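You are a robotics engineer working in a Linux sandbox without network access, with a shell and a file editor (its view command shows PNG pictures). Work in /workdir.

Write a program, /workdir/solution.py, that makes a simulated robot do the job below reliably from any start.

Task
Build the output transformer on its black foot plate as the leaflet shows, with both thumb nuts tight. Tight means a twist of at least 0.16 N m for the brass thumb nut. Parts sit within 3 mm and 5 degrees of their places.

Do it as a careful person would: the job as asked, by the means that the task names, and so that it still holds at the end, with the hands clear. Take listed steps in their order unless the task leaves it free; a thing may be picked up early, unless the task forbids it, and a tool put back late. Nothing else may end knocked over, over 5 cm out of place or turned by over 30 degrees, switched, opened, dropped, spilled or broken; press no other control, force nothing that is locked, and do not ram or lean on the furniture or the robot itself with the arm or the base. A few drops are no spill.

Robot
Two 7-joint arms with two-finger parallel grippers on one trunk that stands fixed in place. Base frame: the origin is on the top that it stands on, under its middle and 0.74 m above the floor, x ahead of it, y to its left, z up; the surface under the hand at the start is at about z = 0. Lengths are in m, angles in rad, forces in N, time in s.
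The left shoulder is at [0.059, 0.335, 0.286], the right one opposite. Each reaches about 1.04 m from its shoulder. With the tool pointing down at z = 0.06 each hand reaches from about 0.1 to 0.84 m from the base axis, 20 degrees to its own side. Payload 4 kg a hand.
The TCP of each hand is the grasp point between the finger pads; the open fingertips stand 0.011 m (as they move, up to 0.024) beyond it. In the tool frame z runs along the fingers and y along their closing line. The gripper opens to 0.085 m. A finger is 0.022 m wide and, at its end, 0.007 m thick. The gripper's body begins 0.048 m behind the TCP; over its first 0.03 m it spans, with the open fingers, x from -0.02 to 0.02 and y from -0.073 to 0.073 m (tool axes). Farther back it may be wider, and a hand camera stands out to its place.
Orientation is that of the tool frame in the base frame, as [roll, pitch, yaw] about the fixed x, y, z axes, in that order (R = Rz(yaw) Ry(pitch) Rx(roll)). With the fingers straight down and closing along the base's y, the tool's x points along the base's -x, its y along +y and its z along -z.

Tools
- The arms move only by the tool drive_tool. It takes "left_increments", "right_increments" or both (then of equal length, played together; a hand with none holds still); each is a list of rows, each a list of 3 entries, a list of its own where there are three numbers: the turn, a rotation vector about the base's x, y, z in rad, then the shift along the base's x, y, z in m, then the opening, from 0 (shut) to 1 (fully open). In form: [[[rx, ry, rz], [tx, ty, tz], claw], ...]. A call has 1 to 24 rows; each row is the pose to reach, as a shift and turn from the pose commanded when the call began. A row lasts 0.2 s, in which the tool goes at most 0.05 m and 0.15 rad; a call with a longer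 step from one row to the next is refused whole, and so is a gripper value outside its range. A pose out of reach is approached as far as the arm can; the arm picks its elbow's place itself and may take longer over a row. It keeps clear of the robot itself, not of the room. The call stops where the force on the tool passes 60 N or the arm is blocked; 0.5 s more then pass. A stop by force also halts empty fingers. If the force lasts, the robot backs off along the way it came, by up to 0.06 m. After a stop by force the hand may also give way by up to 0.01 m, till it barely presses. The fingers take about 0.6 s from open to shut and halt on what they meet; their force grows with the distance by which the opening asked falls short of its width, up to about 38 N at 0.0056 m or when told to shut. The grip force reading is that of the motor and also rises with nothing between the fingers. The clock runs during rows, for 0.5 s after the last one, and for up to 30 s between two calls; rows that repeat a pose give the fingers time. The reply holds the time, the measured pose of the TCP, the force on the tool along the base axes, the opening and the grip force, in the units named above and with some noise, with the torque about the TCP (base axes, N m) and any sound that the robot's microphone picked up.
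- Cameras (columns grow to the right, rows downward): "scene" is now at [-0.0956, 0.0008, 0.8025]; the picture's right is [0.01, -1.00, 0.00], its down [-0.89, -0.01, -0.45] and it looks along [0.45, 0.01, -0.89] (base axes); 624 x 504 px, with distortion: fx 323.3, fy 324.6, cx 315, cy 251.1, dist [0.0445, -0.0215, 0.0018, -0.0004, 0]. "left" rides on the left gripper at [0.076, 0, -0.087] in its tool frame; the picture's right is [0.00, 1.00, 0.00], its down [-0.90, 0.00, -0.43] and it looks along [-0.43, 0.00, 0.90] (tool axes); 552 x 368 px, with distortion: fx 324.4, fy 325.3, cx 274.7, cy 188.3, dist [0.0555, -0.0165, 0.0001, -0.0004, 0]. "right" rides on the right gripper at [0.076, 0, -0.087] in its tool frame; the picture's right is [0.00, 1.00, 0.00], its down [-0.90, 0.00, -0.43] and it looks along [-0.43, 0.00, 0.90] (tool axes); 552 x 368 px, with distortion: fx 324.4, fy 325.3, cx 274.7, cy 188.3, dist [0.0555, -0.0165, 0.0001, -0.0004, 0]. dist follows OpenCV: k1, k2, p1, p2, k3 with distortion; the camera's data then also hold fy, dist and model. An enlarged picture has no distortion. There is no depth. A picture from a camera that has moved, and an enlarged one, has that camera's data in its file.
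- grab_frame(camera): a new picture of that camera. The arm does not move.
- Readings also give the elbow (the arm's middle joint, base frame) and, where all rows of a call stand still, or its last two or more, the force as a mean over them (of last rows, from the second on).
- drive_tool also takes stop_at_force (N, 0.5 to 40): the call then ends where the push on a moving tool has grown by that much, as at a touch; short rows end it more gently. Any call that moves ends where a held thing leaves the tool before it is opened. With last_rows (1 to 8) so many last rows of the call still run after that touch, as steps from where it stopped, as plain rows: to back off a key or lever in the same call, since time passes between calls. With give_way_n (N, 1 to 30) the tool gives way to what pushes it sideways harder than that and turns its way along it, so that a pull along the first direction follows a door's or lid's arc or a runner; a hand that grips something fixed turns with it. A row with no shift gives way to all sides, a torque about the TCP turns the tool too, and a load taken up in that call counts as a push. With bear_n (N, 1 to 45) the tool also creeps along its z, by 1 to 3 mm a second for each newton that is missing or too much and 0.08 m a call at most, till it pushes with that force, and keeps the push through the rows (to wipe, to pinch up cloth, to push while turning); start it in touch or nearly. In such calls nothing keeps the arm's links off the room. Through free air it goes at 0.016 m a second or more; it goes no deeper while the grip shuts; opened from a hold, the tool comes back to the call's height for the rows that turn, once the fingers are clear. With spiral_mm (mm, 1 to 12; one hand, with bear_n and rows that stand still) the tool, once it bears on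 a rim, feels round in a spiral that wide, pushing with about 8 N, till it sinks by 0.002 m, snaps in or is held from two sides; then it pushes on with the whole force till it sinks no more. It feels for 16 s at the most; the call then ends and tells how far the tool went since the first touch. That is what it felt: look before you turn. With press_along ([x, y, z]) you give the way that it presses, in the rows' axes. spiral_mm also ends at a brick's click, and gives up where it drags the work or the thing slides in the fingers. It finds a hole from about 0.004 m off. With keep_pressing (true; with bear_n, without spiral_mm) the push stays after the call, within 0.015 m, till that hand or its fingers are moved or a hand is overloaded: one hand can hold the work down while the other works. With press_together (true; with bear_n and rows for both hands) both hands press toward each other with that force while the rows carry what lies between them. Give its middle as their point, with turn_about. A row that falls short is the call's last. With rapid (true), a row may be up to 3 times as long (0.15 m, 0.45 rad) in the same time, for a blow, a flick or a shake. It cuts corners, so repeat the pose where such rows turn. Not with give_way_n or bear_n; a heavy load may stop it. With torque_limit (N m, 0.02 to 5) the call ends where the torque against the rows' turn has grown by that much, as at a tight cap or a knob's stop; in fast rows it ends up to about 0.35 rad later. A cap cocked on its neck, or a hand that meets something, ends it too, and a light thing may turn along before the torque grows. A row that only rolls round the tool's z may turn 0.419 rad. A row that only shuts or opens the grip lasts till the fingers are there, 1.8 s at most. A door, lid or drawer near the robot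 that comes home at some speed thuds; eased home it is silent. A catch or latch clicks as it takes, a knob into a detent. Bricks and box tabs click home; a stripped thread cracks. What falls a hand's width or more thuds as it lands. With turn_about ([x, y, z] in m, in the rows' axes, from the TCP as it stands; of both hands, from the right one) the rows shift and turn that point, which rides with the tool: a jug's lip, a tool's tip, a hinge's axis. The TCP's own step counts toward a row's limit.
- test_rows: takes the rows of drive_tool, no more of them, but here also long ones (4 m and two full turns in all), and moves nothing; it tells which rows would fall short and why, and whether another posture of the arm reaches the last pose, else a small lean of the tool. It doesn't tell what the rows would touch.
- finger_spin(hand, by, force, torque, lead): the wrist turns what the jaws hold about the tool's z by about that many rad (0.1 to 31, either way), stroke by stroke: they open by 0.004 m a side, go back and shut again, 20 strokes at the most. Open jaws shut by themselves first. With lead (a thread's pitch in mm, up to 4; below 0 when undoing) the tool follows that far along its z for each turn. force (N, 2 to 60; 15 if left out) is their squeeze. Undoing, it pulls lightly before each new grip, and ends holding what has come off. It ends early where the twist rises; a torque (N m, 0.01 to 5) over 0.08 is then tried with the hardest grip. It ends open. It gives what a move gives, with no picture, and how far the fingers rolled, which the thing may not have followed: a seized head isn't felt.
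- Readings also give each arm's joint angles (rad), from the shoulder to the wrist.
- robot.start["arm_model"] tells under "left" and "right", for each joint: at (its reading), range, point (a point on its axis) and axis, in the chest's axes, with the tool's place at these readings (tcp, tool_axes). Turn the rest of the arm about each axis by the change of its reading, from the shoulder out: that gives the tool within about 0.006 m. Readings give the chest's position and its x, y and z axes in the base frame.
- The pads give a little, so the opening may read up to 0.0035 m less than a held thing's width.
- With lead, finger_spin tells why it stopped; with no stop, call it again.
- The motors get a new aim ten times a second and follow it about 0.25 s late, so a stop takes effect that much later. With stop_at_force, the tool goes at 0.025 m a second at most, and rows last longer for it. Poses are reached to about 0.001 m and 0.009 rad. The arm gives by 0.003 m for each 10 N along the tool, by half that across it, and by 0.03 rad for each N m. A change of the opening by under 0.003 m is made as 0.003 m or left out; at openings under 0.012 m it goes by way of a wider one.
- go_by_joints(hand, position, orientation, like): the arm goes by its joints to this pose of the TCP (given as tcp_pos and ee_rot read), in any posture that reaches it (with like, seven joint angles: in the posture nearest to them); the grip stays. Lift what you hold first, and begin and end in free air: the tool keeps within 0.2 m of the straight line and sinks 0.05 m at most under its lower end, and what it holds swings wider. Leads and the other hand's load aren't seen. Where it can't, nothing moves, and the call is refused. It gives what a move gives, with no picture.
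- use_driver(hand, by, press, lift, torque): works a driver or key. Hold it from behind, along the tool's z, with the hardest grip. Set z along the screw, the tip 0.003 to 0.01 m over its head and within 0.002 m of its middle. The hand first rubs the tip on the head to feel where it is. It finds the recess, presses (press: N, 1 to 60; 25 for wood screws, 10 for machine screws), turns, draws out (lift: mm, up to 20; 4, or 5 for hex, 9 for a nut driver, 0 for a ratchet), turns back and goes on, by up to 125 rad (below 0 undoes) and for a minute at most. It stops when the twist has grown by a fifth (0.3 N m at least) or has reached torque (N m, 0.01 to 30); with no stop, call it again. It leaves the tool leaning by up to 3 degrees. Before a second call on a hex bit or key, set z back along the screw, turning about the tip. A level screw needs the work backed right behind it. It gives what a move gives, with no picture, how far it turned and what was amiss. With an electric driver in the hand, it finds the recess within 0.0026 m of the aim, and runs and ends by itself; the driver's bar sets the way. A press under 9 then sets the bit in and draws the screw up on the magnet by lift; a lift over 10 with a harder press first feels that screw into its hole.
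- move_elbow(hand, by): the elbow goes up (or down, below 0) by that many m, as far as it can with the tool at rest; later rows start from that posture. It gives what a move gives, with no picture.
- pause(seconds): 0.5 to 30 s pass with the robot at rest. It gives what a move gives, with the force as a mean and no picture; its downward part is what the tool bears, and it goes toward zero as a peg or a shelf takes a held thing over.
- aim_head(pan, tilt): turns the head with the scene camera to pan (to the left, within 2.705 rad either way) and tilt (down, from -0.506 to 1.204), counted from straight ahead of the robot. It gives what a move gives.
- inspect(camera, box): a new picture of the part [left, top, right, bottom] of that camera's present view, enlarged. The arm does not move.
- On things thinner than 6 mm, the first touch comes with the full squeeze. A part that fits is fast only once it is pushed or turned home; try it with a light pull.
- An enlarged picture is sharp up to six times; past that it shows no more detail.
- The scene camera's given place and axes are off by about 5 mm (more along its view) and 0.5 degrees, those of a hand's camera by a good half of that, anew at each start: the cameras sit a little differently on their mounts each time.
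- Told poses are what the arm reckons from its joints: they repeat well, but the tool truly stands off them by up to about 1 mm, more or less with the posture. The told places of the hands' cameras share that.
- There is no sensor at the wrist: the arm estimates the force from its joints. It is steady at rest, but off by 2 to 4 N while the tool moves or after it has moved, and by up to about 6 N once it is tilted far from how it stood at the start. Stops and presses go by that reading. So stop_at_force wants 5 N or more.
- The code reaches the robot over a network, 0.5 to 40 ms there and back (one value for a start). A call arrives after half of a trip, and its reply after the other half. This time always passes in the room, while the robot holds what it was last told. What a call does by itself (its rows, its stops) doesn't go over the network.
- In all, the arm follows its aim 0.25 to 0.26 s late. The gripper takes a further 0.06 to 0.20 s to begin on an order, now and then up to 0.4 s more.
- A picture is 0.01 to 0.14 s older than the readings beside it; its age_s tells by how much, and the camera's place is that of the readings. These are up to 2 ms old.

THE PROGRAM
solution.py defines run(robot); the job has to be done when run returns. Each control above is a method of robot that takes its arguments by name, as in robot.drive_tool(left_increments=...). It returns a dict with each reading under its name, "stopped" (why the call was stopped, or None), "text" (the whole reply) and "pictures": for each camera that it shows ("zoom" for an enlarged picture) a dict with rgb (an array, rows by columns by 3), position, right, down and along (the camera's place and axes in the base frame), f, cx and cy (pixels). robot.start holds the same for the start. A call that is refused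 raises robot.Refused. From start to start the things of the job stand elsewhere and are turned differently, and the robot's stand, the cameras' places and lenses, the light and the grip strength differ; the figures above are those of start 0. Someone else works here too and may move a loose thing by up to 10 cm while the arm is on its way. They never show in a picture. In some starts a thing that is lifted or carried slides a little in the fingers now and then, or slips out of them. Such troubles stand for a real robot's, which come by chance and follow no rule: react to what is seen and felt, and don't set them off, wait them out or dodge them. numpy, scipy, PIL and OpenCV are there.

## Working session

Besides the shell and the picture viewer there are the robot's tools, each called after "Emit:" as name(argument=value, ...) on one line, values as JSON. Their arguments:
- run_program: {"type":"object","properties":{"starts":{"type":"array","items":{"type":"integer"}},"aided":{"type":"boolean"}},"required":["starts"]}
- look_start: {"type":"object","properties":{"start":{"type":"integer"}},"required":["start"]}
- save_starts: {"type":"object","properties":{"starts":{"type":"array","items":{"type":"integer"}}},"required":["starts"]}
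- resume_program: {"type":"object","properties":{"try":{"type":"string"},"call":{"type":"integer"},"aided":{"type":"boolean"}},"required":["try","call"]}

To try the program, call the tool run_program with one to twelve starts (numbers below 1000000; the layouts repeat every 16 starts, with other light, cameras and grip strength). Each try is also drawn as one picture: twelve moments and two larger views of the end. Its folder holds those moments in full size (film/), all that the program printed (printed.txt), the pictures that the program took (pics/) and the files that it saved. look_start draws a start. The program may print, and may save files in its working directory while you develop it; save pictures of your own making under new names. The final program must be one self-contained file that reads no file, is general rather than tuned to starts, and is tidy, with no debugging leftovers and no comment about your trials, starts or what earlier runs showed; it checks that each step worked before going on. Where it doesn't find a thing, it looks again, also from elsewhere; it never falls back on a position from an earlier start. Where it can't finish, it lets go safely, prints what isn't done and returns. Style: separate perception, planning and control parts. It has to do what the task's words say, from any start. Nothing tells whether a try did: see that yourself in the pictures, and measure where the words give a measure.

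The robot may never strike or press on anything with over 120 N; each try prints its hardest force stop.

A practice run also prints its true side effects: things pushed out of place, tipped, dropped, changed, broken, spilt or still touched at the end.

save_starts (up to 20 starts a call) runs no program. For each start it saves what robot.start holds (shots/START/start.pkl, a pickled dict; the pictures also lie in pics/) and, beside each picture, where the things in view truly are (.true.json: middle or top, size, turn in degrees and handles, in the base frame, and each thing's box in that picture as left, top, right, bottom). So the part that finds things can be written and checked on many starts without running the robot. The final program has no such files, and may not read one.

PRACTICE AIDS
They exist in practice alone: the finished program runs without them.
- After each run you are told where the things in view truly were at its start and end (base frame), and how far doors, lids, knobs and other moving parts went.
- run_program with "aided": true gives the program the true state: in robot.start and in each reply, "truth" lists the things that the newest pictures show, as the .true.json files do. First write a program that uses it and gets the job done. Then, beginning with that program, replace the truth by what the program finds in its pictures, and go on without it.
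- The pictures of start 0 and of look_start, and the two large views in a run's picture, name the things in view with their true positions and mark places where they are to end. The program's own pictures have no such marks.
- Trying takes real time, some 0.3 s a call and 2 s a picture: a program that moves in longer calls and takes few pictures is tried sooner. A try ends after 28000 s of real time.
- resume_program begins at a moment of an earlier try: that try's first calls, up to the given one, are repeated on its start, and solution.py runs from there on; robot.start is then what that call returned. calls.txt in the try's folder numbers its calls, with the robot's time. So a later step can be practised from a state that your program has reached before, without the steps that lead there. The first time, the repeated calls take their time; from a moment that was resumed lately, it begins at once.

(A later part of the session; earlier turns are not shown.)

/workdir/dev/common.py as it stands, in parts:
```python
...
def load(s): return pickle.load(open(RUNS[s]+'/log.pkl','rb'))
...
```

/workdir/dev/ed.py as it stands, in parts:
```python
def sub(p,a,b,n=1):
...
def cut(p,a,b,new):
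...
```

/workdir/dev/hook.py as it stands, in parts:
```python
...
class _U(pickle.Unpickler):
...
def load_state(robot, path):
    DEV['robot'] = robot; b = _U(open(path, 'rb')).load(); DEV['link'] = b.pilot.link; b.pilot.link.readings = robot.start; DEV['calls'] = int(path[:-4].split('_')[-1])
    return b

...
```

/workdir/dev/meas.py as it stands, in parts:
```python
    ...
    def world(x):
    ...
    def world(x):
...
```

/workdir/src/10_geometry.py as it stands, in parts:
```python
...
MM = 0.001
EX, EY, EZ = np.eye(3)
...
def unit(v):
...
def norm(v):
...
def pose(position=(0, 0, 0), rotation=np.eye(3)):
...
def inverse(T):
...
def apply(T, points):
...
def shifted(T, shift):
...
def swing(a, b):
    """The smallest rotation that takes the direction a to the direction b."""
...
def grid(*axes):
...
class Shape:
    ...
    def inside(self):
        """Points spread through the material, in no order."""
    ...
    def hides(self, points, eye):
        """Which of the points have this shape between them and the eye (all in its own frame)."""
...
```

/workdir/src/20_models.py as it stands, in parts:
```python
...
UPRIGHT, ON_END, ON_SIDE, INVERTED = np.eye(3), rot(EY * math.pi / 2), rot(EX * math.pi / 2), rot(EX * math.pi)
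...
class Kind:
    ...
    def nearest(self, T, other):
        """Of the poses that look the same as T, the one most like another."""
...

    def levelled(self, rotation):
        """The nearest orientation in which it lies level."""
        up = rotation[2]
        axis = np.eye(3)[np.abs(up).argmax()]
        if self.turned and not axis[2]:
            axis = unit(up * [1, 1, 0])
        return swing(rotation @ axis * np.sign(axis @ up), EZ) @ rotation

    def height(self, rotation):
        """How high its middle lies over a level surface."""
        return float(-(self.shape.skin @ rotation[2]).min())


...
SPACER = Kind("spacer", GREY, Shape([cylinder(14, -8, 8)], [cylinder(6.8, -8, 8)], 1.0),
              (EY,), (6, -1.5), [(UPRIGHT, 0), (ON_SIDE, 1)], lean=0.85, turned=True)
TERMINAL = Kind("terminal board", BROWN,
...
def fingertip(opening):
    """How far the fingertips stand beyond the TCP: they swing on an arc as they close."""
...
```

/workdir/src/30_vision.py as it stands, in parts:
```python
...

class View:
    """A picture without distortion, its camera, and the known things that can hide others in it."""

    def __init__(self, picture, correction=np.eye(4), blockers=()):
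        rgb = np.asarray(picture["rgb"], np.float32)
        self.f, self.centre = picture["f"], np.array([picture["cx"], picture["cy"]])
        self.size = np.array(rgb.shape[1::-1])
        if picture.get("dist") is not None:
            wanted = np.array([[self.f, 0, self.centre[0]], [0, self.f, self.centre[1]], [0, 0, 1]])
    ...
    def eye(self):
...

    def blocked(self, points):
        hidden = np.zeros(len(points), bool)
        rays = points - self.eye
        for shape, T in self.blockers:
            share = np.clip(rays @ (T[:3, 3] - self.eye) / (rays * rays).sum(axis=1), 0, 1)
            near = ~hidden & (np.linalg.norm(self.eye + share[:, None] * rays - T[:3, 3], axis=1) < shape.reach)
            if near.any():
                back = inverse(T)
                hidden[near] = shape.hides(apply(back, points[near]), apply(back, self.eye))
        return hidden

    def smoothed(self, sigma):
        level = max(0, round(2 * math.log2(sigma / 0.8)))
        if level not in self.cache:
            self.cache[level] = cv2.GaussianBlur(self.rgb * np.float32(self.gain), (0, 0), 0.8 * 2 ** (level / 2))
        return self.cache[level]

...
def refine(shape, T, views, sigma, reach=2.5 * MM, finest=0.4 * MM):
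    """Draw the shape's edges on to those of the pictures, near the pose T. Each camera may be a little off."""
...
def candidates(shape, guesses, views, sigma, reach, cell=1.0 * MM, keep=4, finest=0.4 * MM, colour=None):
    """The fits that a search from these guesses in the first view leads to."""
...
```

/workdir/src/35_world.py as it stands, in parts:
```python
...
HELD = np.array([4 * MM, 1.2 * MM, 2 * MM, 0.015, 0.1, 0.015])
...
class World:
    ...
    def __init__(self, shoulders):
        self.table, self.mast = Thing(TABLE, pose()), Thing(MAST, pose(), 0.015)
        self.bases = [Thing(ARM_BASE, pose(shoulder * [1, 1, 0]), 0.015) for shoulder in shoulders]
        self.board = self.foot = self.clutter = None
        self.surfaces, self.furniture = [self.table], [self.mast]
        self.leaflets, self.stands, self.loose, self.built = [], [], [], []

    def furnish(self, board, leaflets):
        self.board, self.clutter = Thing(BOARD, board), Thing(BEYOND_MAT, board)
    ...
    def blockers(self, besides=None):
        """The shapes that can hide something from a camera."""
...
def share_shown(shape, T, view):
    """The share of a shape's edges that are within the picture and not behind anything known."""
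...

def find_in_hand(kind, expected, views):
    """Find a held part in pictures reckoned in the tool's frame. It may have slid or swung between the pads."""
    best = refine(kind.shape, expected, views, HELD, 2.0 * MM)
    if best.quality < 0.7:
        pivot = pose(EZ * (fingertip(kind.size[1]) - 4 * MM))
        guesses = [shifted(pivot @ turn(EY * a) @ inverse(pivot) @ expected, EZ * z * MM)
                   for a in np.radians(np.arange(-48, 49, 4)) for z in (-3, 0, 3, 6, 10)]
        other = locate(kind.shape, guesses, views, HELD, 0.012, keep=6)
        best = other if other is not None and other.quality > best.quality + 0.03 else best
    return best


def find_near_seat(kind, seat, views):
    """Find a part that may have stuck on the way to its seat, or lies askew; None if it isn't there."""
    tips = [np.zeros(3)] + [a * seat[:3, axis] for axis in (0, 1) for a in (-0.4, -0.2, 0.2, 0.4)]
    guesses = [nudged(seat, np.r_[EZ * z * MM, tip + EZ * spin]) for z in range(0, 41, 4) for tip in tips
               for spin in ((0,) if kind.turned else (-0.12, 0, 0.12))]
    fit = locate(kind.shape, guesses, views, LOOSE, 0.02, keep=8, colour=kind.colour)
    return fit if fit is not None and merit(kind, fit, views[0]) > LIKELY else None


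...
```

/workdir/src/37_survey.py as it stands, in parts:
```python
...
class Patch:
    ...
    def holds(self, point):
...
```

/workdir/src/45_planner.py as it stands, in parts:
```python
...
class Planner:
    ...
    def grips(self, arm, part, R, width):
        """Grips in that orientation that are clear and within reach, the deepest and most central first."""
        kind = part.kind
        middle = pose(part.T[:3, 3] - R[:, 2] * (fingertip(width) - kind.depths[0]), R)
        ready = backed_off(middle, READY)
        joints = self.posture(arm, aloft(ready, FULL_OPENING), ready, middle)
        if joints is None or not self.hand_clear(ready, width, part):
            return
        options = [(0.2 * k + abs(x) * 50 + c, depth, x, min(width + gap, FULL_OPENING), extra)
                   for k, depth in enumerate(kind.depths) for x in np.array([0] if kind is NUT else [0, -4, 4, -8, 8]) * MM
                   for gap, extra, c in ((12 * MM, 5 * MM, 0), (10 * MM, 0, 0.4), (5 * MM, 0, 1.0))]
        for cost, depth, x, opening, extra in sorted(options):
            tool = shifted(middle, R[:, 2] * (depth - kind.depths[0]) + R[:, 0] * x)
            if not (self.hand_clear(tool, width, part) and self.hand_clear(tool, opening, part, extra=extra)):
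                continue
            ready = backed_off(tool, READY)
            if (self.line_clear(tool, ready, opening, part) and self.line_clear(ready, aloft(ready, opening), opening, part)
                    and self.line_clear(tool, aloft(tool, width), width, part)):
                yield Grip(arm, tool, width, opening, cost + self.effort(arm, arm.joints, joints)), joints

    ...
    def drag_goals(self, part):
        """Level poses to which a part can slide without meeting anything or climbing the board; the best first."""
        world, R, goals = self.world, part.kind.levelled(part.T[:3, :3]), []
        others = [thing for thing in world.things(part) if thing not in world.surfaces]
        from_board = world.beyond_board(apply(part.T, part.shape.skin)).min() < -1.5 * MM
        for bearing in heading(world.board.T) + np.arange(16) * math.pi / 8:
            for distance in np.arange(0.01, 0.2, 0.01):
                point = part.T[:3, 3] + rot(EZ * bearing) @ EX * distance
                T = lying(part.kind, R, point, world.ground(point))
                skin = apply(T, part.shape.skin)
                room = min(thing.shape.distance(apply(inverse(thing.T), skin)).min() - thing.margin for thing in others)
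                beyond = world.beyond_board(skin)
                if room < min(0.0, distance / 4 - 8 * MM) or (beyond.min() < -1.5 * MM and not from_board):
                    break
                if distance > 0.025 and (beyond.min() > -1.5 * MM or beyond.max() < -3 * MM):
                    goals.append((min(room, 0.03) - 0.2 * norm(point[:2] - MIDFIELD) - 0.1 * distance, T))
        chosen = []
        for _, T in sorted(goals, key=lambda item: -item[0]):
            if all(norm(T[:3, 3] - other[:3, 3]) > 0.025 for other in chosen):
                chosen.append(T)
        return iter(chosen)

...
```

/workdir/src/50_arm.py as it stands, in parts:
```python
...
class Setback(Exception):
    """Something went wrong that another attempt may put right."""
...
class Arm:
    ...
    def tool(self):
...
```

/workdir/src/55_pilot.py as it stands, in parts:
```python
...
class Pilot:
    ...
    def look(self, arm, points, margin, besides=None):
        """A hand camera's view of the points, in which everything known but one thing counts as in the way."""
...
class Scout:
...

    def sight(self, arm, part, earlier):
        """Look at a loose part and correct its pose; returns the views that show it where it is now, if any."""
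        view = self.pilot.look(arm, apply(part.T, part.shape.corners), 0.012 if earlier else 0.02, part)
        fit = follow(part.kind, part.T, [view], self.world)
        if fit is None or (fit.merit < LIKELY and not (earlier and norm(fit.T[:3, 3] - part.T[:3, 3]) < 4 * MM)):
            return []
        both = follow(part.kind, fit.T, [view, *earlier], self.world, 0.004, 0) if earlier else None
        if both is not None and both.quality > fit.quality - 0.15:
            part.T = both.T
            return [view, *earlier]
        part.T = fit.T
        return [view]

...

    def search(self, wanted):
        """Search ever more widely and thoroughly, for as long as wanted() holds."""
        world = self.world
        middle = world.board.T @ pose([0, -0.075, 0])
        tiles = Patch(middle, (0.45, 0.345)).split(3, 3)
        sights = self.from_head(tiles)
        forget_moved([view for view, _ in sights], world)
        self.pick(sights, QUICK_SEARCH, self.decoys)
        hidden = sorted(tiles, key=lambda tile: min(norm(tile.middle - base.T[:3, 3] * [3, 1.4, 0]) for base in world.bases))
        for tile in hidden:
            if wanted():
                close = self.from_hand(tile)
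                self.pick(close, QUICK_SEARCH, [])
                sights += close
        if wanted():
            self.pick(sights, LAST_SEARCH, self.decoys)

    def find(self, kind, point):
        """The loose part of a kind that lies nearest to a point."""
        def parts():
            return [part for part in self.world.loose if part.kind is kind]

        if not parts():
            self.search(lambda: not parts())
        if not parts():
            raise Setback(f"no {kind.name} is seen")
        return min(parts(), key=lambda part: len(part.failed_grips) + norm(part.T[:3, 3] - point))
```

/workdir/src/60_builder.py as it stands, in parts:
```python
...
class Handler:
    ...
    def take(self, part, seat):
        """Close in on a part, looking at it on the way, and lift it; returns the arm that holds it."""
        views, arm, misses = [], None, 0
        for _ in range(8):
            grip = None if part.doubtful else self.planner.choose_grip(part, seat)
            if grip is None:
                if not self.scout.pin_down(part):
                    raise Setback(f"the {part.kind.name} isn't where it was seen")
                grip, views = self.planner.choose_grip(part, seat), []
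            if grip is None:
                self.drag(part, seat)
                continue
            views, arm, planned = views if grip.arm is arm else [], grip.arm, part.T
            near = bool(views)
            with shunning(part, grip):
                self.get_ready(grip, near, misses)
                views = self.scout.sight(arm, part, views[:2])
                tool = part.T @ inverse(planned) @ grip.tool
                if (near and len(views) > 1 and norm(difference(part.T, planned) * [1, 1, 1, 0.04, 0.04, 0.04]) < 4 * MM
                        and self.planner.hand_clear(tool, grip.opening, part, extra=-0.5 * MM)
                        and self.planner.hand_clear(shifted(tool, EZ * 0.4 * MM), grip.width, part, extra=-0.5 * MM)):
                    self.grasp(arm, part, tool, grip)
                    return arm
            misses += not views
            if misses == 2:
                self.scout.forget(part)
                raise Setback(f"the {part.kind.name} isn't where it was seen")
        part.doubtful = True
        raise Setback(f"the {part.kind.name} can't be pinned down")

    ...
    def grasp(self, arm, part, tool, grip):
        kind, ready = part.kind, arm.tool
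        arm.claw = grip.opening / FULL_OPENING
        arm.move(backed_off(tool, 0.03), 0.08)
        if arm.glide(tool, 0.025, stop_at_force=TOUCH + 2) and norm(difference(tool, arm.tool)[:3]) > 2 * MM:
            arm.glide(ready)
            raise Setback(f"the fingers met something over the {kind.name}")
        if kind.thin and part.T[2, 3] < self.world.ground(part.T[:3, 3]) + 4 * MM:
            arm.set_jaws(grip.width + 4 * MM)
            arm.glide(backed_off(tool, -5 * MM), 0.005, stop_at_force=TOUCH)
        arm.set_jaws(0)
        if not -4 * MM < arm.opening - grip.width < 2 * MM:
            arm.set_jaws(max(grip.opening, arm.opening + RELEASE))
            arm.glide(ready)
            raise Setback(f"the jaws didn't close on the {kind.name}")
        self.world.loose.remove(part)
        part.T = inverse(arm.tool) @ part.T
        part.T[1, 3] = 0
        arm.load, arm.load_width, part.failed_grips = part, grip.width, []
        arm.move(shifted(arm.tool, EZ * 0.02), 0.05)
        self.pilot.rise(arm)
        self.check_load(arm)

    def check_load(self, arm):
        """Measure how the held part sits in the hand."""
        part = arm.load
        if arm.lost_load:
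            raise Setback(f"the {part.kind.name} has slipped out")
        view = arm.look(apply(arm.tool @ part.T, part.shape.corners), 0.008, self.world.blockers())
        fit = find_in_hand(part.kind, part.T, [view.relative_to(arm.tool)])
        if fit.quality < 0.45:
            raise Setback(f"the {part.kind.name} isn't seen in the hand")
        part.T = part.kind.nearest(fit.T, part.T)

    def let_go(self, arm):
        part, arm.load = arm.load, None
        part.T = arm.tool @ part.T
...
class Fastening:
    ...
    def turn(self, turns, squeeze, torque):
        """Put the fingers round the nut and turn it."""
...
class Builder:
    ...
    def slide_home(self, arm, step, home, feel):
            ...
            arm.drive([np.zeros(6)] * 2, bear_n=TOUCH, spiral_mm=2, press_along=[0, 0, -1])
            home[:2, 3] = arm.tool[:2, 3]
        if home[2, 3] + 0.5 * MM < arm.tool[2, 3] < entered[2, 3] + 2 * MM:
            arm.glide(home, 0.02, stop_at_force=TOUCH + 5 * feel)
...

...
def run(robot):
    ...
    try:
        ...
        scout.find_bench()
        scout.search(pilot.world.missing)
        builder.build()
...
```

View /tmp/a.png

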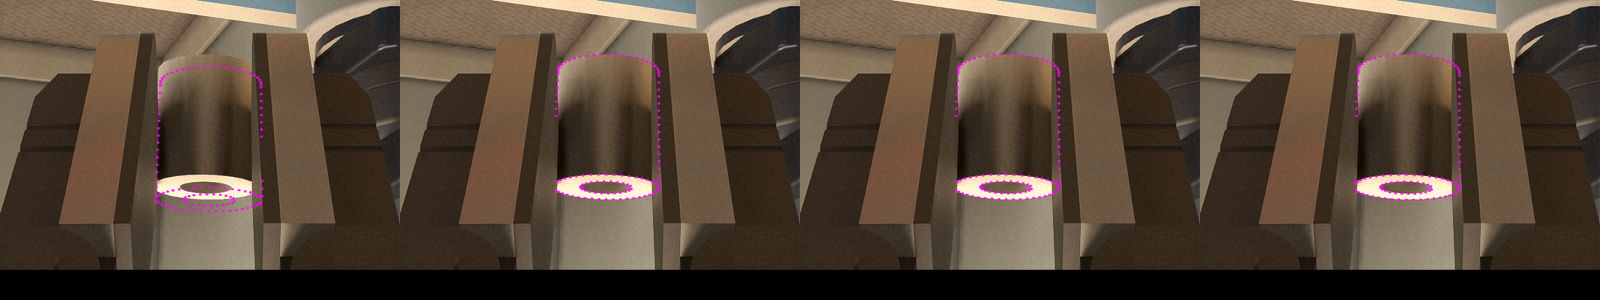

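```bash
cd /workdir && cat > /tmp/e.py <<'E'
exec(open('/workdir/dev/ed.py').read())
cut('35_world.py','def find_in_hand(','def find_near_seat(','''def find_in_hand(kind, expected, views):
    """Find a held part in pictures reckoned in the tool's frame. It may have slid or swung between the pads."""
    expected = pose(expected[:3, 3], kind.squared(expected[:3, :3], EY))
    best = refine(kind.shape, expected, views, HELD, 2.0 * MM)
    others = [refine(kind.shape, shifted(expected, shift), views, HELD, 1.2 * MM)
              for shift in grid((-2.5, 0, 2.5), [0], (-2.5, 0, 2.5)) * MM]
    if max(fit.quality for fit in [best, *others]) < 0.7:
        pivot = pose(EZ * (fingertip(kind.size[1]) - 4 * MM))
        guesses = [shifted(pivot @ turn(EY * a) @ inverse(pivot) @ expected, EZ * z * MM)
                   for a in np.radians(np.arange(-48, 49, 4)) for z in (-3, 0, 3, 6, 10)]
        others += candidates(kind.shape, guesses, views, HELD, 0.012, keep=6)
    other = max(others, key=lambda fit: fit.quality)
    return other if other.quality > best.quality + 0.07 else best


''')
cut('20_models.py','    def levelled(','    def height(','''    def squared(self, rotation, normal=EZ):
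        """The nearest orientation in which it lies flat against a surface with that normal."""
        up = normal @ rotation
        axis = np.eye(3)[np.abs(up).argmax()]
        if self.turned and not axis[2]:
            axis = unit(up * [1, 1, 0])
        return swing(rotation @ axis * np.sign(axis @ up), normal) @ rotation

''')
sub('35_world.py','kind.levelled(','kind.squared(')
sub('45_planner.py','kind.levelled(','kind.squared(')
sub('20_models.py','(ON_SIDE, 1)], lean=0.85, turned=True)','(ON_SIDE, 1)], turned=True)')
# occlusion cost
sub('45_planner.py','''        options = [(0.2 * k + abs(x) * 50 + c, depth''','''        hidden = hidden_from(apply(ready, arm.mount[:3, 3]), apply(part.T, part.shape.inside[:20]), self.world.blockers(part))
        options = [(2 * hidden.mean() + 0.2 * k + abs(x) * 50 + c, depth''')
cut('30_vision.py','    def blocked(self, points):','    def smoothed(','''    def blocked(self, points):
        return hidden_from(self.eye, points, self.blockers)

''')
sub('30_vision.py','''class View:''','''def hidden_from(eye, points, blockers):
    """Which of the points lie behind one of the blockers, each a shape with its pose."""
    hidden = np.zeros(len(points), bool)
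    rays = points - eye
    for shape, T in blockers:
        share = np.clip(rays @ (T[:3, 3] - eye) / (rays * rays).sum(axis=1), 0, 1)
        near = ~hidden & (np.linalg.norm(eye + share[:, None] * rays - T[:3, 3], axis=1) < shape.reach)
        if near.any():
            back = inverse(T)
            hidden[near] = shape.hides(apply(back, points[near]), apply(back, eye))
    return hidden


class View:''')
sub('55_pilot.py','''    def sight(self, arm, part, earlier):
        """Look at a loose part and correct its pose; returns the views that show it where it is now, if any."""
        view = self.pilot.look(arm, apply(part.T, part.shape.corners), 0.012 if earlier else 0.02, part)
''','''    def sight(self, arm, part, earlier, may_be_hidden=False):
        """Look at a loose part and correct its pose; returns the views that agree on where it is now, if any."""
        view = self.pilot.look(arm, apply(part.T, part.shape.corners), 0.012 if earlier else 0.02, part)
        if may_be_hidden and share_shown(part.shape, part.T, view) < 0.4:
            return [*earlier, view]
''')
sub('60_builder.py','views = self.scout.sight(arm, part, views[:2])','views = self.scout.sight(arm, part, views[:2], may_be_hidden=near)')
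sub('60_builder.py','''            home[:2, 3] = arm.tool[:2, 3]
''','''            if norm(arm.tool[:2, 3] - home[:2, 3]) > 3 * MM:
                raise Setback(f"the {part.kind.name} has slid off its guide")
            home[:2, 3] = arm.tool[:2, 3]
''')
# search begins where the last part was handled
sub('55_pilot.py','''    def search(self, wanted):
        """Search ever more widely and thoroughly, for as long as wanted() holds."""''','''    def search(self, wanted, likeliest):
        """Search ever more widely and thoroughly, from some likeliest points outward, for as long as wanted() holds."""''')
sub('55_pilot.py','''        hidden = sorted(tiles, key=lambda tile: min(norm(tile.middle - base.T[:3, 3] * [3, 1.4, 0]) for base in world.bases))
        for tile in hidden:
''','''        for tile in sorted(tiles, key=lambda tile: min(norm(tile.middle - point) for point in likeliest)):
''')
sub('55_pilot.py','''    def find(self, kind, point):''','''    def find_all(self):
        """Look for every part; what the head doesn't see is likeliest to lie behind an arm."""
        self.search(self.world.missing, [base.T[:3, 3] * [3, 1.4, 0] for base in self.world.bases])

    def find(self, kind, point):''')
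sub('55_pilot.py','self.search(lambda: not parts())','self.search(lambda: not parts(), [self.world.last_seen.get(kind, point)])')
sub('55_pilot.py','''        self.world.loose.remove(part)
        self.decoys.append(part)
''','''        self.world.loose.remove(part)
        self.world.last_seen[part.kind] = part.T[:3, 3]
        self.decoys.append(part)
''')
sub('35_world.py','''        self.leaflets, self.stands, self.loose, self.built = [], [], [], []
''','''        self.leaflets, self.stands, self.loose, self.built = [], [], [], []
        self.last_seen = {}  # for each kind, where a part of it was seen last before it went missing
''')
sub('60_builder.py','scout.search(pilot.world.missing)','scout.find_all()')
sub('60_builder.py','''        part.T = part.kind.nearest(fit.T, part.T)

''','''        part.T = part.kind.nearest(fit.T, part.T)
        self.world.last_seen[part.kind] = arm.tool[:3, 3]

''')
sub('60_builder.py','''        self.world.loose.remove(part)
        part.T = inverse(arm.tool) @ part.T
''','''        self.world.loose.remove(part)
        self.world.last_seen[kind] = part.T[:3, 3]
        part.T = inverse(arm.tool) @ part.T
''')
sub('dev/hook.py',"b = _U(open(path, 'rb')).load();","b = _U(open(path, 'rb')).load(); b.world.__dict__.setdefault('last_seen', {});")
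E
python /tmp/e.py; ./build.sh dev/hook.py
```

```text
2460 solution.py
```

Emit:
run_program(starts=[0,3,5,6])

```text
start 0: the program ran to its end; ended at 1692 s after 811 calls; force stops 0; side effects: none; picture: runs/031_start0/film.png
truly, at the start (base frame, m): three-legged core middle [0.301, 0.184, 0.037], turned 155.0 degrees; insulating washer middle [0.225, -0.317, 0.024], turned -90.0 degrees; red coil middle [0.531, 0.235, 0.006], turned -120.0 degrees; insulating washer middle [0.31, -0.317, 0.024], turned -90.0 degrees; yellow coil middle [0.054, 0.202, 0.006], turned 60.0 degrees; insulating washer middle [0.395, -0.317, 0.024], turned -90.0 degrees; red coil middle [0.317, 0.263, 0.013], turned 103.0 degrees; core bar middle [0.162, -0.055, 0.014], turned 52.0 degrees; steel clamp middle [0.385, 0.035, 0.022], turned -90.0 degrees; ceramic spacer middle [0.336, 0.036, 0.017], turned -176.0 degrees; ceramic spacer middle [0.263, 0.045, 0.017], turned 64.0 degrees; brown terminal board middle [0.385, -0.145, 0.028], turned -90.0 degrees; brass thumb nut middle [0.154, -0.154, 0.007], turned 141.0 degrees; brass thumb nut middle [0.337, -0.173, 0.016], turned -123.0 degrees; transformer leaflet middle [0.581, -0.075, 0.133], turned -92.0 degrees; bulged capacitor middle [0.2, 0.36, 0.035], turned -90.0 degrees
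truly, at the end (base frame, m): three-legged core middle [0.25, -0.055, 0.043], turned 89.0 degrees; red coil middle [0.251, -0.055, 0.064], turned -91.0 degrees; yellow coil middle [0.251, -0.055, 0.05], turned 89.0 degrees; red coil middle [0.251, -0.055, 0.037], turned 89.0 degrees; steel clamp middle [0.25, -0.054, 0.084], turned -91.0 degrees; ceramic spacer middle [0.249, -0.112, 0.097], turned 158.0 degrees; brown terminal board middle [0.249, -0.054, 0.109], turned -91.0 degrees; brass thumb nut middle [0.251, 0.004, 0.116], turned 48.0 degrees; brass thumb nut middle [0.249, -0.112, 0.116], turned -94.0 degrees
Setback: the left arm stopped short: stopped in row 5 (left hand): the held thing left the tool; the commanded
Setback: the right arm stopped short: stopped in row 4 (right hand): the held thing left the tool; the command
The transformer is built and both thumb nuts are tight.
sim 1692 s, real 1661 s

start 3: the program ran to its end; ended at 1454 s after 701 calls; force stops 0; side effects: none; picture: runs/031_start3/film.png
truly, at the start (base frame, m): three-legged core middle [0.371, 0.543, 0.033], turned 121.0 degrees; insulating washer middle [0.275, -0.067, 0.024], turned -90.0 degrees; red coil middle [0.275, 0.461, 0.015], turned -90.0 degrees; insulating washer middle [0.36, -0.067, 0.024], turned -90.0 degrees; yellow coil middle [0.419, 0.412, 0.015], turned -90.0 degrees; insulating washer middle [0.445, -0.067, 0.024], turned -90.0 degrees; red coil middle [0.202, 0.448, 0.011], turned 81.0 degrees; core bar middle [0.317, 0.375, 0.016], turned 103.0 degrees; steel clamp middle [0.435, 0.285, 0.022], turned -90.0 degrees; ceramic spacer middle [0.17, 0.266, 0.008], turned -155.0 degrees; ceramic spacer middle [0.167, -0.029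, 0.008], turned -175.0 degrees; brown terminal board middle [0.435, 0.105, 0.028], turned -90.0 degrees; brass thumb nut middle [0.327, -0.148, 0.007], turned 108.0 degrees; brass thumb nut middle [0.215, -0.143, 0.007], turned 79.0 degrees; transformer kit board middle [0.36, 0.195, 0.012], turned -90.0 degrees; black foot plate middle [0.3, 0.195, 0.063], turned -90.0 degrees
truly, at the end (base frame, m): three-legged core middle [0.3, 0.195, 0.043], turned 90.0 degrees; red coil middle [0.3, 0.194, 0.037], turned -90.0 degrees; yellow coil middle [0.301, 0.195, 0.05], turned -91.0 degrees; red coil middle [0.3, 0.194, 0.064], turned 90.0 degrees; steel clamp middle [0.3, 0.195, 0.084], turned -91.0 degrees; ceramic spacer middle [0.299, 0.137, 0.097], turned -174.0 degrees; brown terminal board middle [0.299, 0.195, 0.109], turned -91.0 degrees; brass thumb nut middle [0.301, 0.253, 0.116], turned 50.0 degrees; brass thumb nut middle [0.299, 0.137, 0.116], turned 73.0 degrees
Setback: the spacer doesn't go home
The transformer is built and both thumb nuts are tight.
sim 1454 s, real 1434 s

start 5: the program ran to its end; ended at 1387 s after 683 calls; force stops 0; side effects: none; picture: runs/031_start5/film.png
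truly, at the start (base frame, m): three-legged core middle [0.142, 0.07, 0.028], turned 27.0 degrees; insulating washer middle [0.275, -0.267, 0.024], turned -90.0 degrees; red coil middle [0.206, 0.259, 0.012], turned 16.0 degrees; insulating washer middle [0.36, -0.267, 0.024], turned -90.0 degrees; yellow coil middle [0.354, 0.138, 0.015], turned 45.0 degrees; insulating washer middle [0.445, -0.267, 0.024], turned -90.0 degrees; red coil middle [0.442, 0.215, 0.015], turned 97.0 degrees; core bar middle [0.465, 0.317, 0.014], turned 59.0 degrees; steel clamp middle [0.435, 0.085, 0.022], turned -90.0 degrees; ceramic spacer middle [0.241, 0.144, 0.017], turned -155.0 degrees; ceramic spacer middle [0.36, 0.072, 0.017], turned 75.0 degrees; brown terminal board middle [0.435, -0.095, 0.028], turned -90.0 degrees; brass thumb nut middle [0.357, -0.164, 0.016], turned 127.0 degrees; brass thumb nut middle [0.144, -0.164, 0.007], turned 156.0 degrees; transformer leaflet middle [0.64, -0.048, 0.133], turned -88.0 degrees; transformer kit board middle [0.36, -0.005, 0.012], turned -90.0 degrees
truly, at the end (base frame, m): three-legged core middle [0.3, -0.005, 0.043], turned 89.0 degrees; red coil middle [0.3, -0.005, 0.064], turned -91.0 degrees; yellow coil middle [0.3, -0.005, 0.05], turned 89.0 degrees; red coil middle [0.3, -0.005, 0.037], turned 89.0 degrees; core bar middle [0.301, -0.005, 0.078], turned 89.0 degrees; steel clamp middle [0.3, -0.006, 0.084], turned -91.0 degrees; ceramic spacer middle [0.299, -0.063, 0.097], turned -158.0 degrees; ceramic spacer middle [0.3, 0.053, 0.097], turned 53.0 degrees; brown terminal board middle [0.3, -0.005, 0.109], turned -91.0 degrees; brass thumb nut middle [0.301, 0.053, 0.116], turned 75.0 degrees; brass thumb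 nut middle [0.299, -0.063, 0.115], turned 116.0 degrees
The transformer is built and both thumb nuts are tight.
sim 1387 s, real 1377 s

start 6: the program ran to its end; ended at 1593 s after 782 calls; force stops 0; side effects: none; picture: runs/031_start6/film.png
truly, at the start (base frame, m): three-legged core middle [0.186, -0.008, 0.033], turned -132.0 degrees; insulating washer middle [0.275, -0.167, 0.024], turned -90.0 degrees; red coil middle [0.251, 0.368, 0.015], turned 111.0 degrees; insulating washer middle [0.36, -0.167, 0.024], turned -90.0 degrees; yellow coil middle [0.402, 0.422, 0.011], turned -101.0 degrees; insulating washer middle [0.445, -0.167, 0.024], turned -90.0 degrees; red coil middle [0.475, 0.359, 0.015], turned -111.0 degrees; core bar middle [0.496, 0.255, 0.016], turned 75.0 degrees; steel clamp middle [0.435, 0.185, 0.022], turned -90.0 degrees; ceramic spacer middle [0.299, -0.253, 0.008], turned -168.0 degrees; ceramic spacer middle [0.56, -0.176, 0.008], turned -82.0 degrees; brown terminal board middle [0.435, 0.005, 0.028], turned -90.0 degrees; brass thumb nut middle [0.493, -0.074, 0.016], turned 128.0 degrees; brass thumb nut middle [0.169, 0.169, 0.007], turned 175.0 degrees; transformer kit board middle [0.36, 0.095, 0.012], turned -90.0 degrees; black foot plate middle [0.3, 0.095, 0.063], turned -90.0 degrees
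truly, at the end (base frame, m): three-legged core middle [0.3, 0.095, 0.043], turned -91.0 degrees; red coil middle [0.3, 0.095, 0.064], turned 89.0 degrees; yellow coil middle [0.301, 0.095, 0.05], turned -91.0 degrees; red coil middle [0.3, 0.095, 0.037], turned -91.0 degrees; core bar middle [0.3, 0.094, 0.078], turned 90.0 degrees; steel clamp middle [0.3, 0.094, 0.084], turned -90.0 degrees; ceramic spacer middle [0.299, 0.037, 0.097], turned -82.0 degrees; brown terminal board middle [0.3, 0.095, 0.109], turned -91.0 degrees; brass thumb nut middle [0.299, 0.037, 0.116], turned 153.0 degrees; brass thumb nut middle [0.301, 0.153, 0.116], turned 68.0 degrees
Setback: the core doesn't go home
Setback: the right arm stopped short: stopped (right hand): the held thing left the tool; the commanded pose i
Setback: the right arm stopped short: stopped in row 5 (right hand): the held thing left the tool; the command
The transformer is built and both thumb nuts are tight.
sim 1593 s, real 1599 s
```

```bash
cd /workdir; cp -r src /tmp/src_031; for s in 0 3 6; do echo "=== $s"; grep -B9 -A9 "!! SETB" runs/031_start$s/log.txt | grep -v "Setback:" | cut -c1-190; done
```

```text
=== 0
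 439.7      [270] drive_tool r {'stop_at_force': 7} [285.7 145.1  35.9] F [0.7, -0.4, -1.9] w 0.0539 q3 -0.05 
 443.4 STEP 4 yellow coil 273
 443.4    plan yellow coil 1 ('left', 'cost 0.19', 'tilt 0', 'yaw -135', 'open 60', array([ 0. ,  0. , 17.3])) 0.5s
 451.8    follow #105 q0.77 m1.03 at [280.51 151.03  14.5 ] moved [ 0.51  1.03  0.   -0.95 -0.4  -0.38] 0.2s
 451.8    plan yellow coil 1 ('left', 'cost 0.11', 'tilt 0', 'yaw -135', 'open 60', array([ 0. , -0. , 17.3])) 0.3s
 453.6    follow #106 q0.80 m1.07 at [280.24 151.3   14.5 ] moved [-0.27  0.27  0.    0.85  0.01  0.14] 0.2s
 453.6    follow #107 q0.79 m1.05 at [280.35 151.16  14.5 ] moved [ 0.12 -0.14  0.   -0.71 -0.06  0.21] 0.3s
 456.8      [281] drive_tool l {'stop_at_force': 9} [280.2 149.8  31.1] F [-0.8, -1.1, 1.4] w 0.0601 q3 -0.02 
 461.4      [284] drive_tool l  [280.3 150.1 164.7] F [-0.5, -1.6, -1.6] w 0.0291 q3 -0.03 stopped in row 5 (left hand): the held thing left the tool; the commanded pose is now the measured 
 461.4 !! SETBACK the left arm stopped short: stopped in row 5 (left hand): the held thing left the tool; the commanded pose is now the measured one
 462.1 STEP 4 yellow coil 285
 465.0    refine #108 q0.83 at [309.62 -55.62   0.07] moved [-0.41 -0.07  0.23  0.71 -1.49  0.72] 0.2s
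 465.0    forgot []
 465.0    pick_out (0, 0.88) 9 2.2s [('yellow coil', [282.0, 151.0, 14.0], 0)] missing []
 465.0    pick_out (1, 0.82) 9 0.1s [] missing []
 465.0    plan yellow coil 1 ('left', 'cost 0.16', 'tilt 0', 'yaw -137', 'open 60', array([ 0. , -0. , 17.3])) 0.5s
 476.4    follow #112 q0.80 m1.06 at [282.33 150.77  14.5 ] moved [ 0.05  0.18  0.   -0.59 -0.18 -3.78] 0.2s
 476.4    plan yellow coil 1 ('left', 'cost 0.11', 'tilt 0', 'yaw -137', 'open 60', array([ 0. , -0. , 17.3])) 0.8s
--
 587.9 STEP 7 core bar 400
 587.9    plan core bar 1 None 0.1s
 587.9    plan core bar 32 ('right', 'cost 2.42', 'tilt 17', 'yaw 48', 'open 36', array([-4.  ,  0.  , 22.12])) 0.6s
 597.0    follow #148 q0.87 m0.97 at [161.19 -56.35  12.91] moved [ -0.75  -0.29  -0.77 -11.01  26.19   3.51] 0.4s
 597.0    plan core bar 1 ('right', 'cost 2.20', 'tilt 13', 'yaw 50', 'open 34', array([-8.  , -0.  , 22.12])) 0.9s
 599.2    follow #149 q0.96 m1.07 at [161.4  -55.94  13.67] moved [ 0.21  0.41  0.76  6.79  2.72 -0.33] 0.2s
 599.2    follow #150 q0.89 m0.99 at [161.33 -56.17  13.26] moved [-0.07 -0.24 -0.41 -2.57 -0.16 -0.39] 0.3s
 602.9      [408] drive_tool r {'stop_at_force': 9} [164.8 -44.5  34.1] F [0.2, 1.3, -0.1] w 0.0335 q3 -0.02 
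 605.9      [411] drive_tool r  [164.9 -43.3 139. ] F [0.1, 1.4, 0.3] w 0.0 q3 -0.07 stopped in row 4 (right hand): the held thing left the tool; the commanded pose is now the measured one
 605.9 !! SETBACK the right arm stopped short: stopped in row 4 (right hand): the held thing left the tool; the commanded pose is now the measured one
 607.2 STEP 7 core bar 412
 611.7    refine #151 q0.83 at [310.07 -55.53  -0.23] moved [ 0.04  0.02 -0.08  0.   -0.07  0.04] 0.2s
 611.7    forgot []
 611.7    pick_out (0, 0.88) 9 3.6s [] missing ['core bar']
 611.7    pick_out (1, 0.82) 9 9.2s [('core bar', [172.0, -47.0, 16.0], 10)] missing []
 633.8    follow #155 q0.96 m1.06 at [171.11 -47.35  15.21] moved [ -0.4   -0.51  -1.04   8.92 -30.07   9.49] 0.6s
 635.5    follow #156 q0.98 m1.09 at [170.57 -47.69  14.84] moved [-0.54 -0.34 -0.37 -8.5  11.67  2.6 ] 0.3s
 635.5    follow #157 q0.96 m1.07 at [170.84 -47.47  14.93] moved [ 0.27  0.22  0.09  1.4  -3.49 -0.18] 0.3s
=== 3
 589.9    find_in_hand #179 q0.68 at [-1.11  0.11 20.29] moved [-0.47 -0.26  0.26 -4.27  1.05  0.59] 0.4s
 592.6    find_in_hand #180 q0.78 at [-5.45 -0.15 25.8 ] moved [ -4.34  -0.26   5.51  21.07 -74.16  -2.1 ] 0.2s
 593.5    aim error [-0.56 -0.02 -0.45  6.7   0.93  4.67]
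 593.5    find_in_hand #181 q0.78 at [-5.97 -0.01 26.17] moved [-0.52  0.14  0.37  5.81 -0.57 -0.36] 0.2s
 594.5    aim error [ 0.75 -0.32  0.56 -5.58  0.07  4.97]
 594.5    find_in_hand #182 q0.80 at [-5.84 -0.06 25.95] moved [-0.13  0.03 -0.04  1.52 -5.18 -0.08] 0.2s
 595.5    aim error [ 0.2   0.4   0.81  4.27  0.53 -4.46]
 597.2      [438] drive_tool r {'stop_at_force': 7} [307.5 246.8 146.7] F [0.9, -0.6, 0.5] w 0.0137 q3 0.05 
 598.4      [439] drive_tool r {'stop_at_force': 7} [307.7 247.2 146.1] F [0.2, -1.7, 1.4] w 0.0137 q3 0.05 stopped in row 3 (right hand): the force on the tool changed by as much as was ask
 598.4 !! SETBACK the spacer doesn't go home
 599.7 STEP 9 spacer 440
 602.1    find_known #183 q0.97 at [301.29 193.91   0.79] moved [ 0.54 -0.24  0.95 -1.13  0.19 11.37] 0.6s
 602.1    find_in_hand #185 q0.74 at [-1.13 -0.28 20.17] moved [ 4.62 -0.21 -5.8  23.73 74.36 -3.26] 0.2s
 605.5    find_in_hand #186 q0.74 at [-0.47 -0.27 20.21] moved [ 0.66  0.01  0.04 -2.88  2.8   0.36] 0.2s
 606.5    aim error [ 0.37  0.45  0.13  5.42 -1.58 -1.98]
 606.5    find_in_hand #187 q0.77 at [-0.58 -0.06 19.4 ] moved [ -0.11   0.21  -0.81 -41.4    0.73   5.74] 0.2s
 607.5    aim error [-0.44  0.14  0.09 -3.28  3.68 -3.84]
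 607.5    find_in_hand #188 q0.67 at [-0.69  0.03 19.9 ] moved [-0.11  0.09  0.5   3.05 -1.62 -0.44] 0.3s
=== 6
 357.5    find_known #66 q0.83 at [300.09  94.54   0.31] moved [ 0.27 -0.32  0.35 -1.68  0.66  1.59] 1.2s
 357.5    find_in_hand #68 q0.89 at [-0.01  0.47 19.67] moved [-0.15  0.18 -0.34  0.76 -1.12 -0.4 ] 0.2s
 360.9    find_in_hand #69 q0.88 at [-0.23  0.67 19.77] moved [-0.22  0.19  0.1  -1.51  0.81 -0.79] 0.3s
 361.9    aim error [ 0.04  0.22 -0.2  -1.64 -1.86 -1.67]
 361.9    find_in_hand #70 q0.89 at [-0.16  0.67 20.07] moved [ 0.07  0.01  0.3  -0.87  0.74  0.7 ] 0.3s
 362.9    aim error [ 0.06  0.73  0.25  7.72 -3.3   7.7 ]
 362.9    find_in_hand #71 q0.86 at [-0.13  0.93 19.83] moved [ 0.06  0.26 -0.08  2.28  2.35  0.21] 0.3s
 363.9    aim error [-0.11 -0.17 -0.17 -2.51  5.46 -1.25]
 365.4      [151] drive_tool l {'stop_at_force': 7} [299.6  94.4  66.6] F [0.0, -0.3, -5.7] w 0.0241 q3 0.05 stopped in row 5 (left hand): the force on the tool changed by as much as was ask
 365.4 !! SETBACK the core doesn't go home
 368.7 STEP 0 core 152
 371.7    find_known #72 q0.80 at [299.78  94.8    0.51] moved [-0.04 -0.06  0.56 -1.68  1.6   2.22] 0.7s
 371.7    find_in_hand #74 q0.89 at [-0.19  1.09 19.77] moved [-0.02  0.33 -0.12  0.97 -1.23  0.77] 0.2s
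 375.1    find_in_hand #75 q0.89 at [-0.19  0.65 19.44] moved [ 0.   -0.44 -0.33 -1.2  -0.28 -1.77] 0.2s
 376.1    aim error [-0.25  0.24  0.28  0.01 -0.83  0.38]
 376.1    find_in_hand #76 q0.88 at [-0.1   0.64 19.85] moved [ 0.1  -0.01  0.4  -0.87 -0.61 -0.  ] 0.3s
 377.1    aim error [-0.15 -0.71 -0.21 -0.3  -1.26  0.38]
 377.1    find_in_hand #77 q0.90 at [-0.47  0.75 19.8 ] moved [-0.32  0.11  0.15 -2.49 -1.47 -0.07] 0.3s
--
 423.9 STEP 2 red coil 209
 423.9    plan red coil 1 ('right', 'cost 0.79', 'tilt 7', 'yaw 111', 'open 60', array([ 0. , -0. , 18.8])) 0.2s
 436.4    follow #92 q0.79 m1.06 at [250.93 367.66  14.5 ] moved [ 0.39 -0.75 -0.   -0.43  0.01 -1.63] 0.2s
 436.4    plan red coil 1 ('right', 'cost 0.67', 'tilt 7', 'yaw 111', 'open 60', array([-0. ,  0. , 18.8])) 0.2s
 438.1    follow #93 q0.81 m1.08 at [251.07 367.91  14.5 ] moved [ 0.15  0.25  0.    1.23  0.32 -0.54] 0.3s
 438.1    follow #94 q0.82 m1.10 at [251.01 367.77  14.5 ] moved [-0.06 -0.14  0.   -0.75 -0.32  0.29] 0.4s
 441.4      [218] drive_tool r {'stop_at_force': 9} [252.1 365.5  33.1] F [2.3, -0.1, 2.0] w 0.0601 q3 -0.03 
 445.4    find_in_hand #95 q0.80 at [-0.63  0.48 19.72] moved [-0.06  0.48  0.11 -0.38 -0.5   1.85] 0.3s
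 447.4      [223] go_by_joints r  [277.2 344.1 171.3] F [1.8, -0.4, 0.9] w 0.0 q3 -0.04 stopped (right hand): the held thing left the tool; the commanded pose is now the measured one
 447.4 !! SETBACK the right arm stopped short: stopped (right hand): the held thing left the tool; the commanded pose is now the measured one
 448.1 STEP 2 red coil 224
 448.1    plan red coil 1 ('left', 'cost 0.18', 'tilt 0', 'yaw -111', 'open 60', array([ 0. , -0. , 17.3])) 0.3s
 457.9    follow #96 q0.74 m0.98 at [474.39 358.85  14.5 ] moved [-1.05 -0.92  0.    0.47 -0.15  1.41] 0.2s
 457.9    plan red coil 1 ('left', 'cost 0.11', 'tilt 0', 'yaw -111', 'open 60', array([ 0. , -0. , 17.3])) 0.1s
 459.5    follow #97 q0.77 m1.02 at [474.51 359.04  14.5 ] moved [ 0.11  0.19  0.   -0.79  0.81  1.16] 0.2s
 459.5    follow #98 q0.76 m1.01 at [474.44 358.94  14.5 ] moved [-0.06 -0.1  -0.    0.01 -0.1  -0.45] 0.3s
 462.7      [233] drive_tool l {'stop_at_force': 9} [473.6 358.7  32. ] F [1.0, 0.2, 0.0] w 0.0605 q3 -0.04 
 467.1    find_in_hand #99 q0.80 at [ 0.31  0.63 17.72] moved [ 0.72  0.63  0.15 -2.07  2.03 -0.34] 0.2s
--
 609.5    pick_out (0, 0.88) 9 2.3s [('red coil', [272.0, 351.0, 15.0], 0)] missing []
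 609.5    pick_out (1, 0.82) 9 0.2s [] missing []
 609.5    plan red coil 1 ('right', 'cost 0.75', 'tilt 7', 'yaw 109', 'open 60', array([ 0. ,  0. , 18.8])) 0.8s
 625.1    follow #148 q0.81 m1.08 at [271.92 350.35  14.5 ] moved [ 0.35 -0.64  0.   -0.71  0.12 -2.21] 0.2s
 625.1    plan red coil 1 ('right', 'cost 0.68', 'tilt 7', 'yaw 109', 'open 60', array([ 0. ,  0. , 18.8])) 0.5s
 627.1    follow #149 q0.77 m1.03 at [271.64 350.36  14.5 ] moved [-0.28  0.   -0.    0.52 -0.7  -2.48] 0.3s
 627.1    follow #150 q0.79 m1.05 at [271.78 350.35  14.5 ] moved [ 0.15 -0.01  0.   -0.66  0.49  1.23] 0.4s
 630.6      [386] drive_tool r {'stop_at_force': 9} [273.6 347.7  32.6] F [0.3, -0.2, 3.4] w 0.0605 q3 -0.01 
 634.5      [389] drive_tool r  [273.8 347.7 166.8] F [0.4, -0.1, 1.1] w 0.0371 q3 -0.02 stopped in row 5 (right hand): the held thing left the tool; the commanded pose is now the measured o
 634.5 !! SETBACK the right arm stopped short: stopped in row 5 (right hand): the held thing left the tool; the commanded pose is now the measured one
 635.8 STEP 6 red coil 390
 640.7    refine #151 q0.95 at [359.83  94.91  -0.07] moved [ 0.01  0.01 -0.02  0.03  0.09  0.06] 0.2s
 640.7    forgot []
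 640.7    pick_out (0, 0.88) 9 2.0s [('red coil', [272.0, 347.0, 15.0], 0)] missing []
 640.7    pick_out (1, 0.82) 9 0.1s [] missing []
 640.7    plan red coil 1 ('right', 'cost 0.75', 'tilt 8', 'yaw 111', 'open 60', array([ 0. ,  0. , 18.8])) 0.6s
 655.3    follow #155 q0.76 m1.01 at [272.09 347.02  14.5 ] moved [ 0.28 -0.42  0.   -0.51  0.2  -2.55] 0.2s
 655.3    plan red coil 1 ('right', 'cost 0.68', 'tilt 7', 'yaw 111', 'open 60', array([ 0. ,  0. , 18.8])) 0.5s
```

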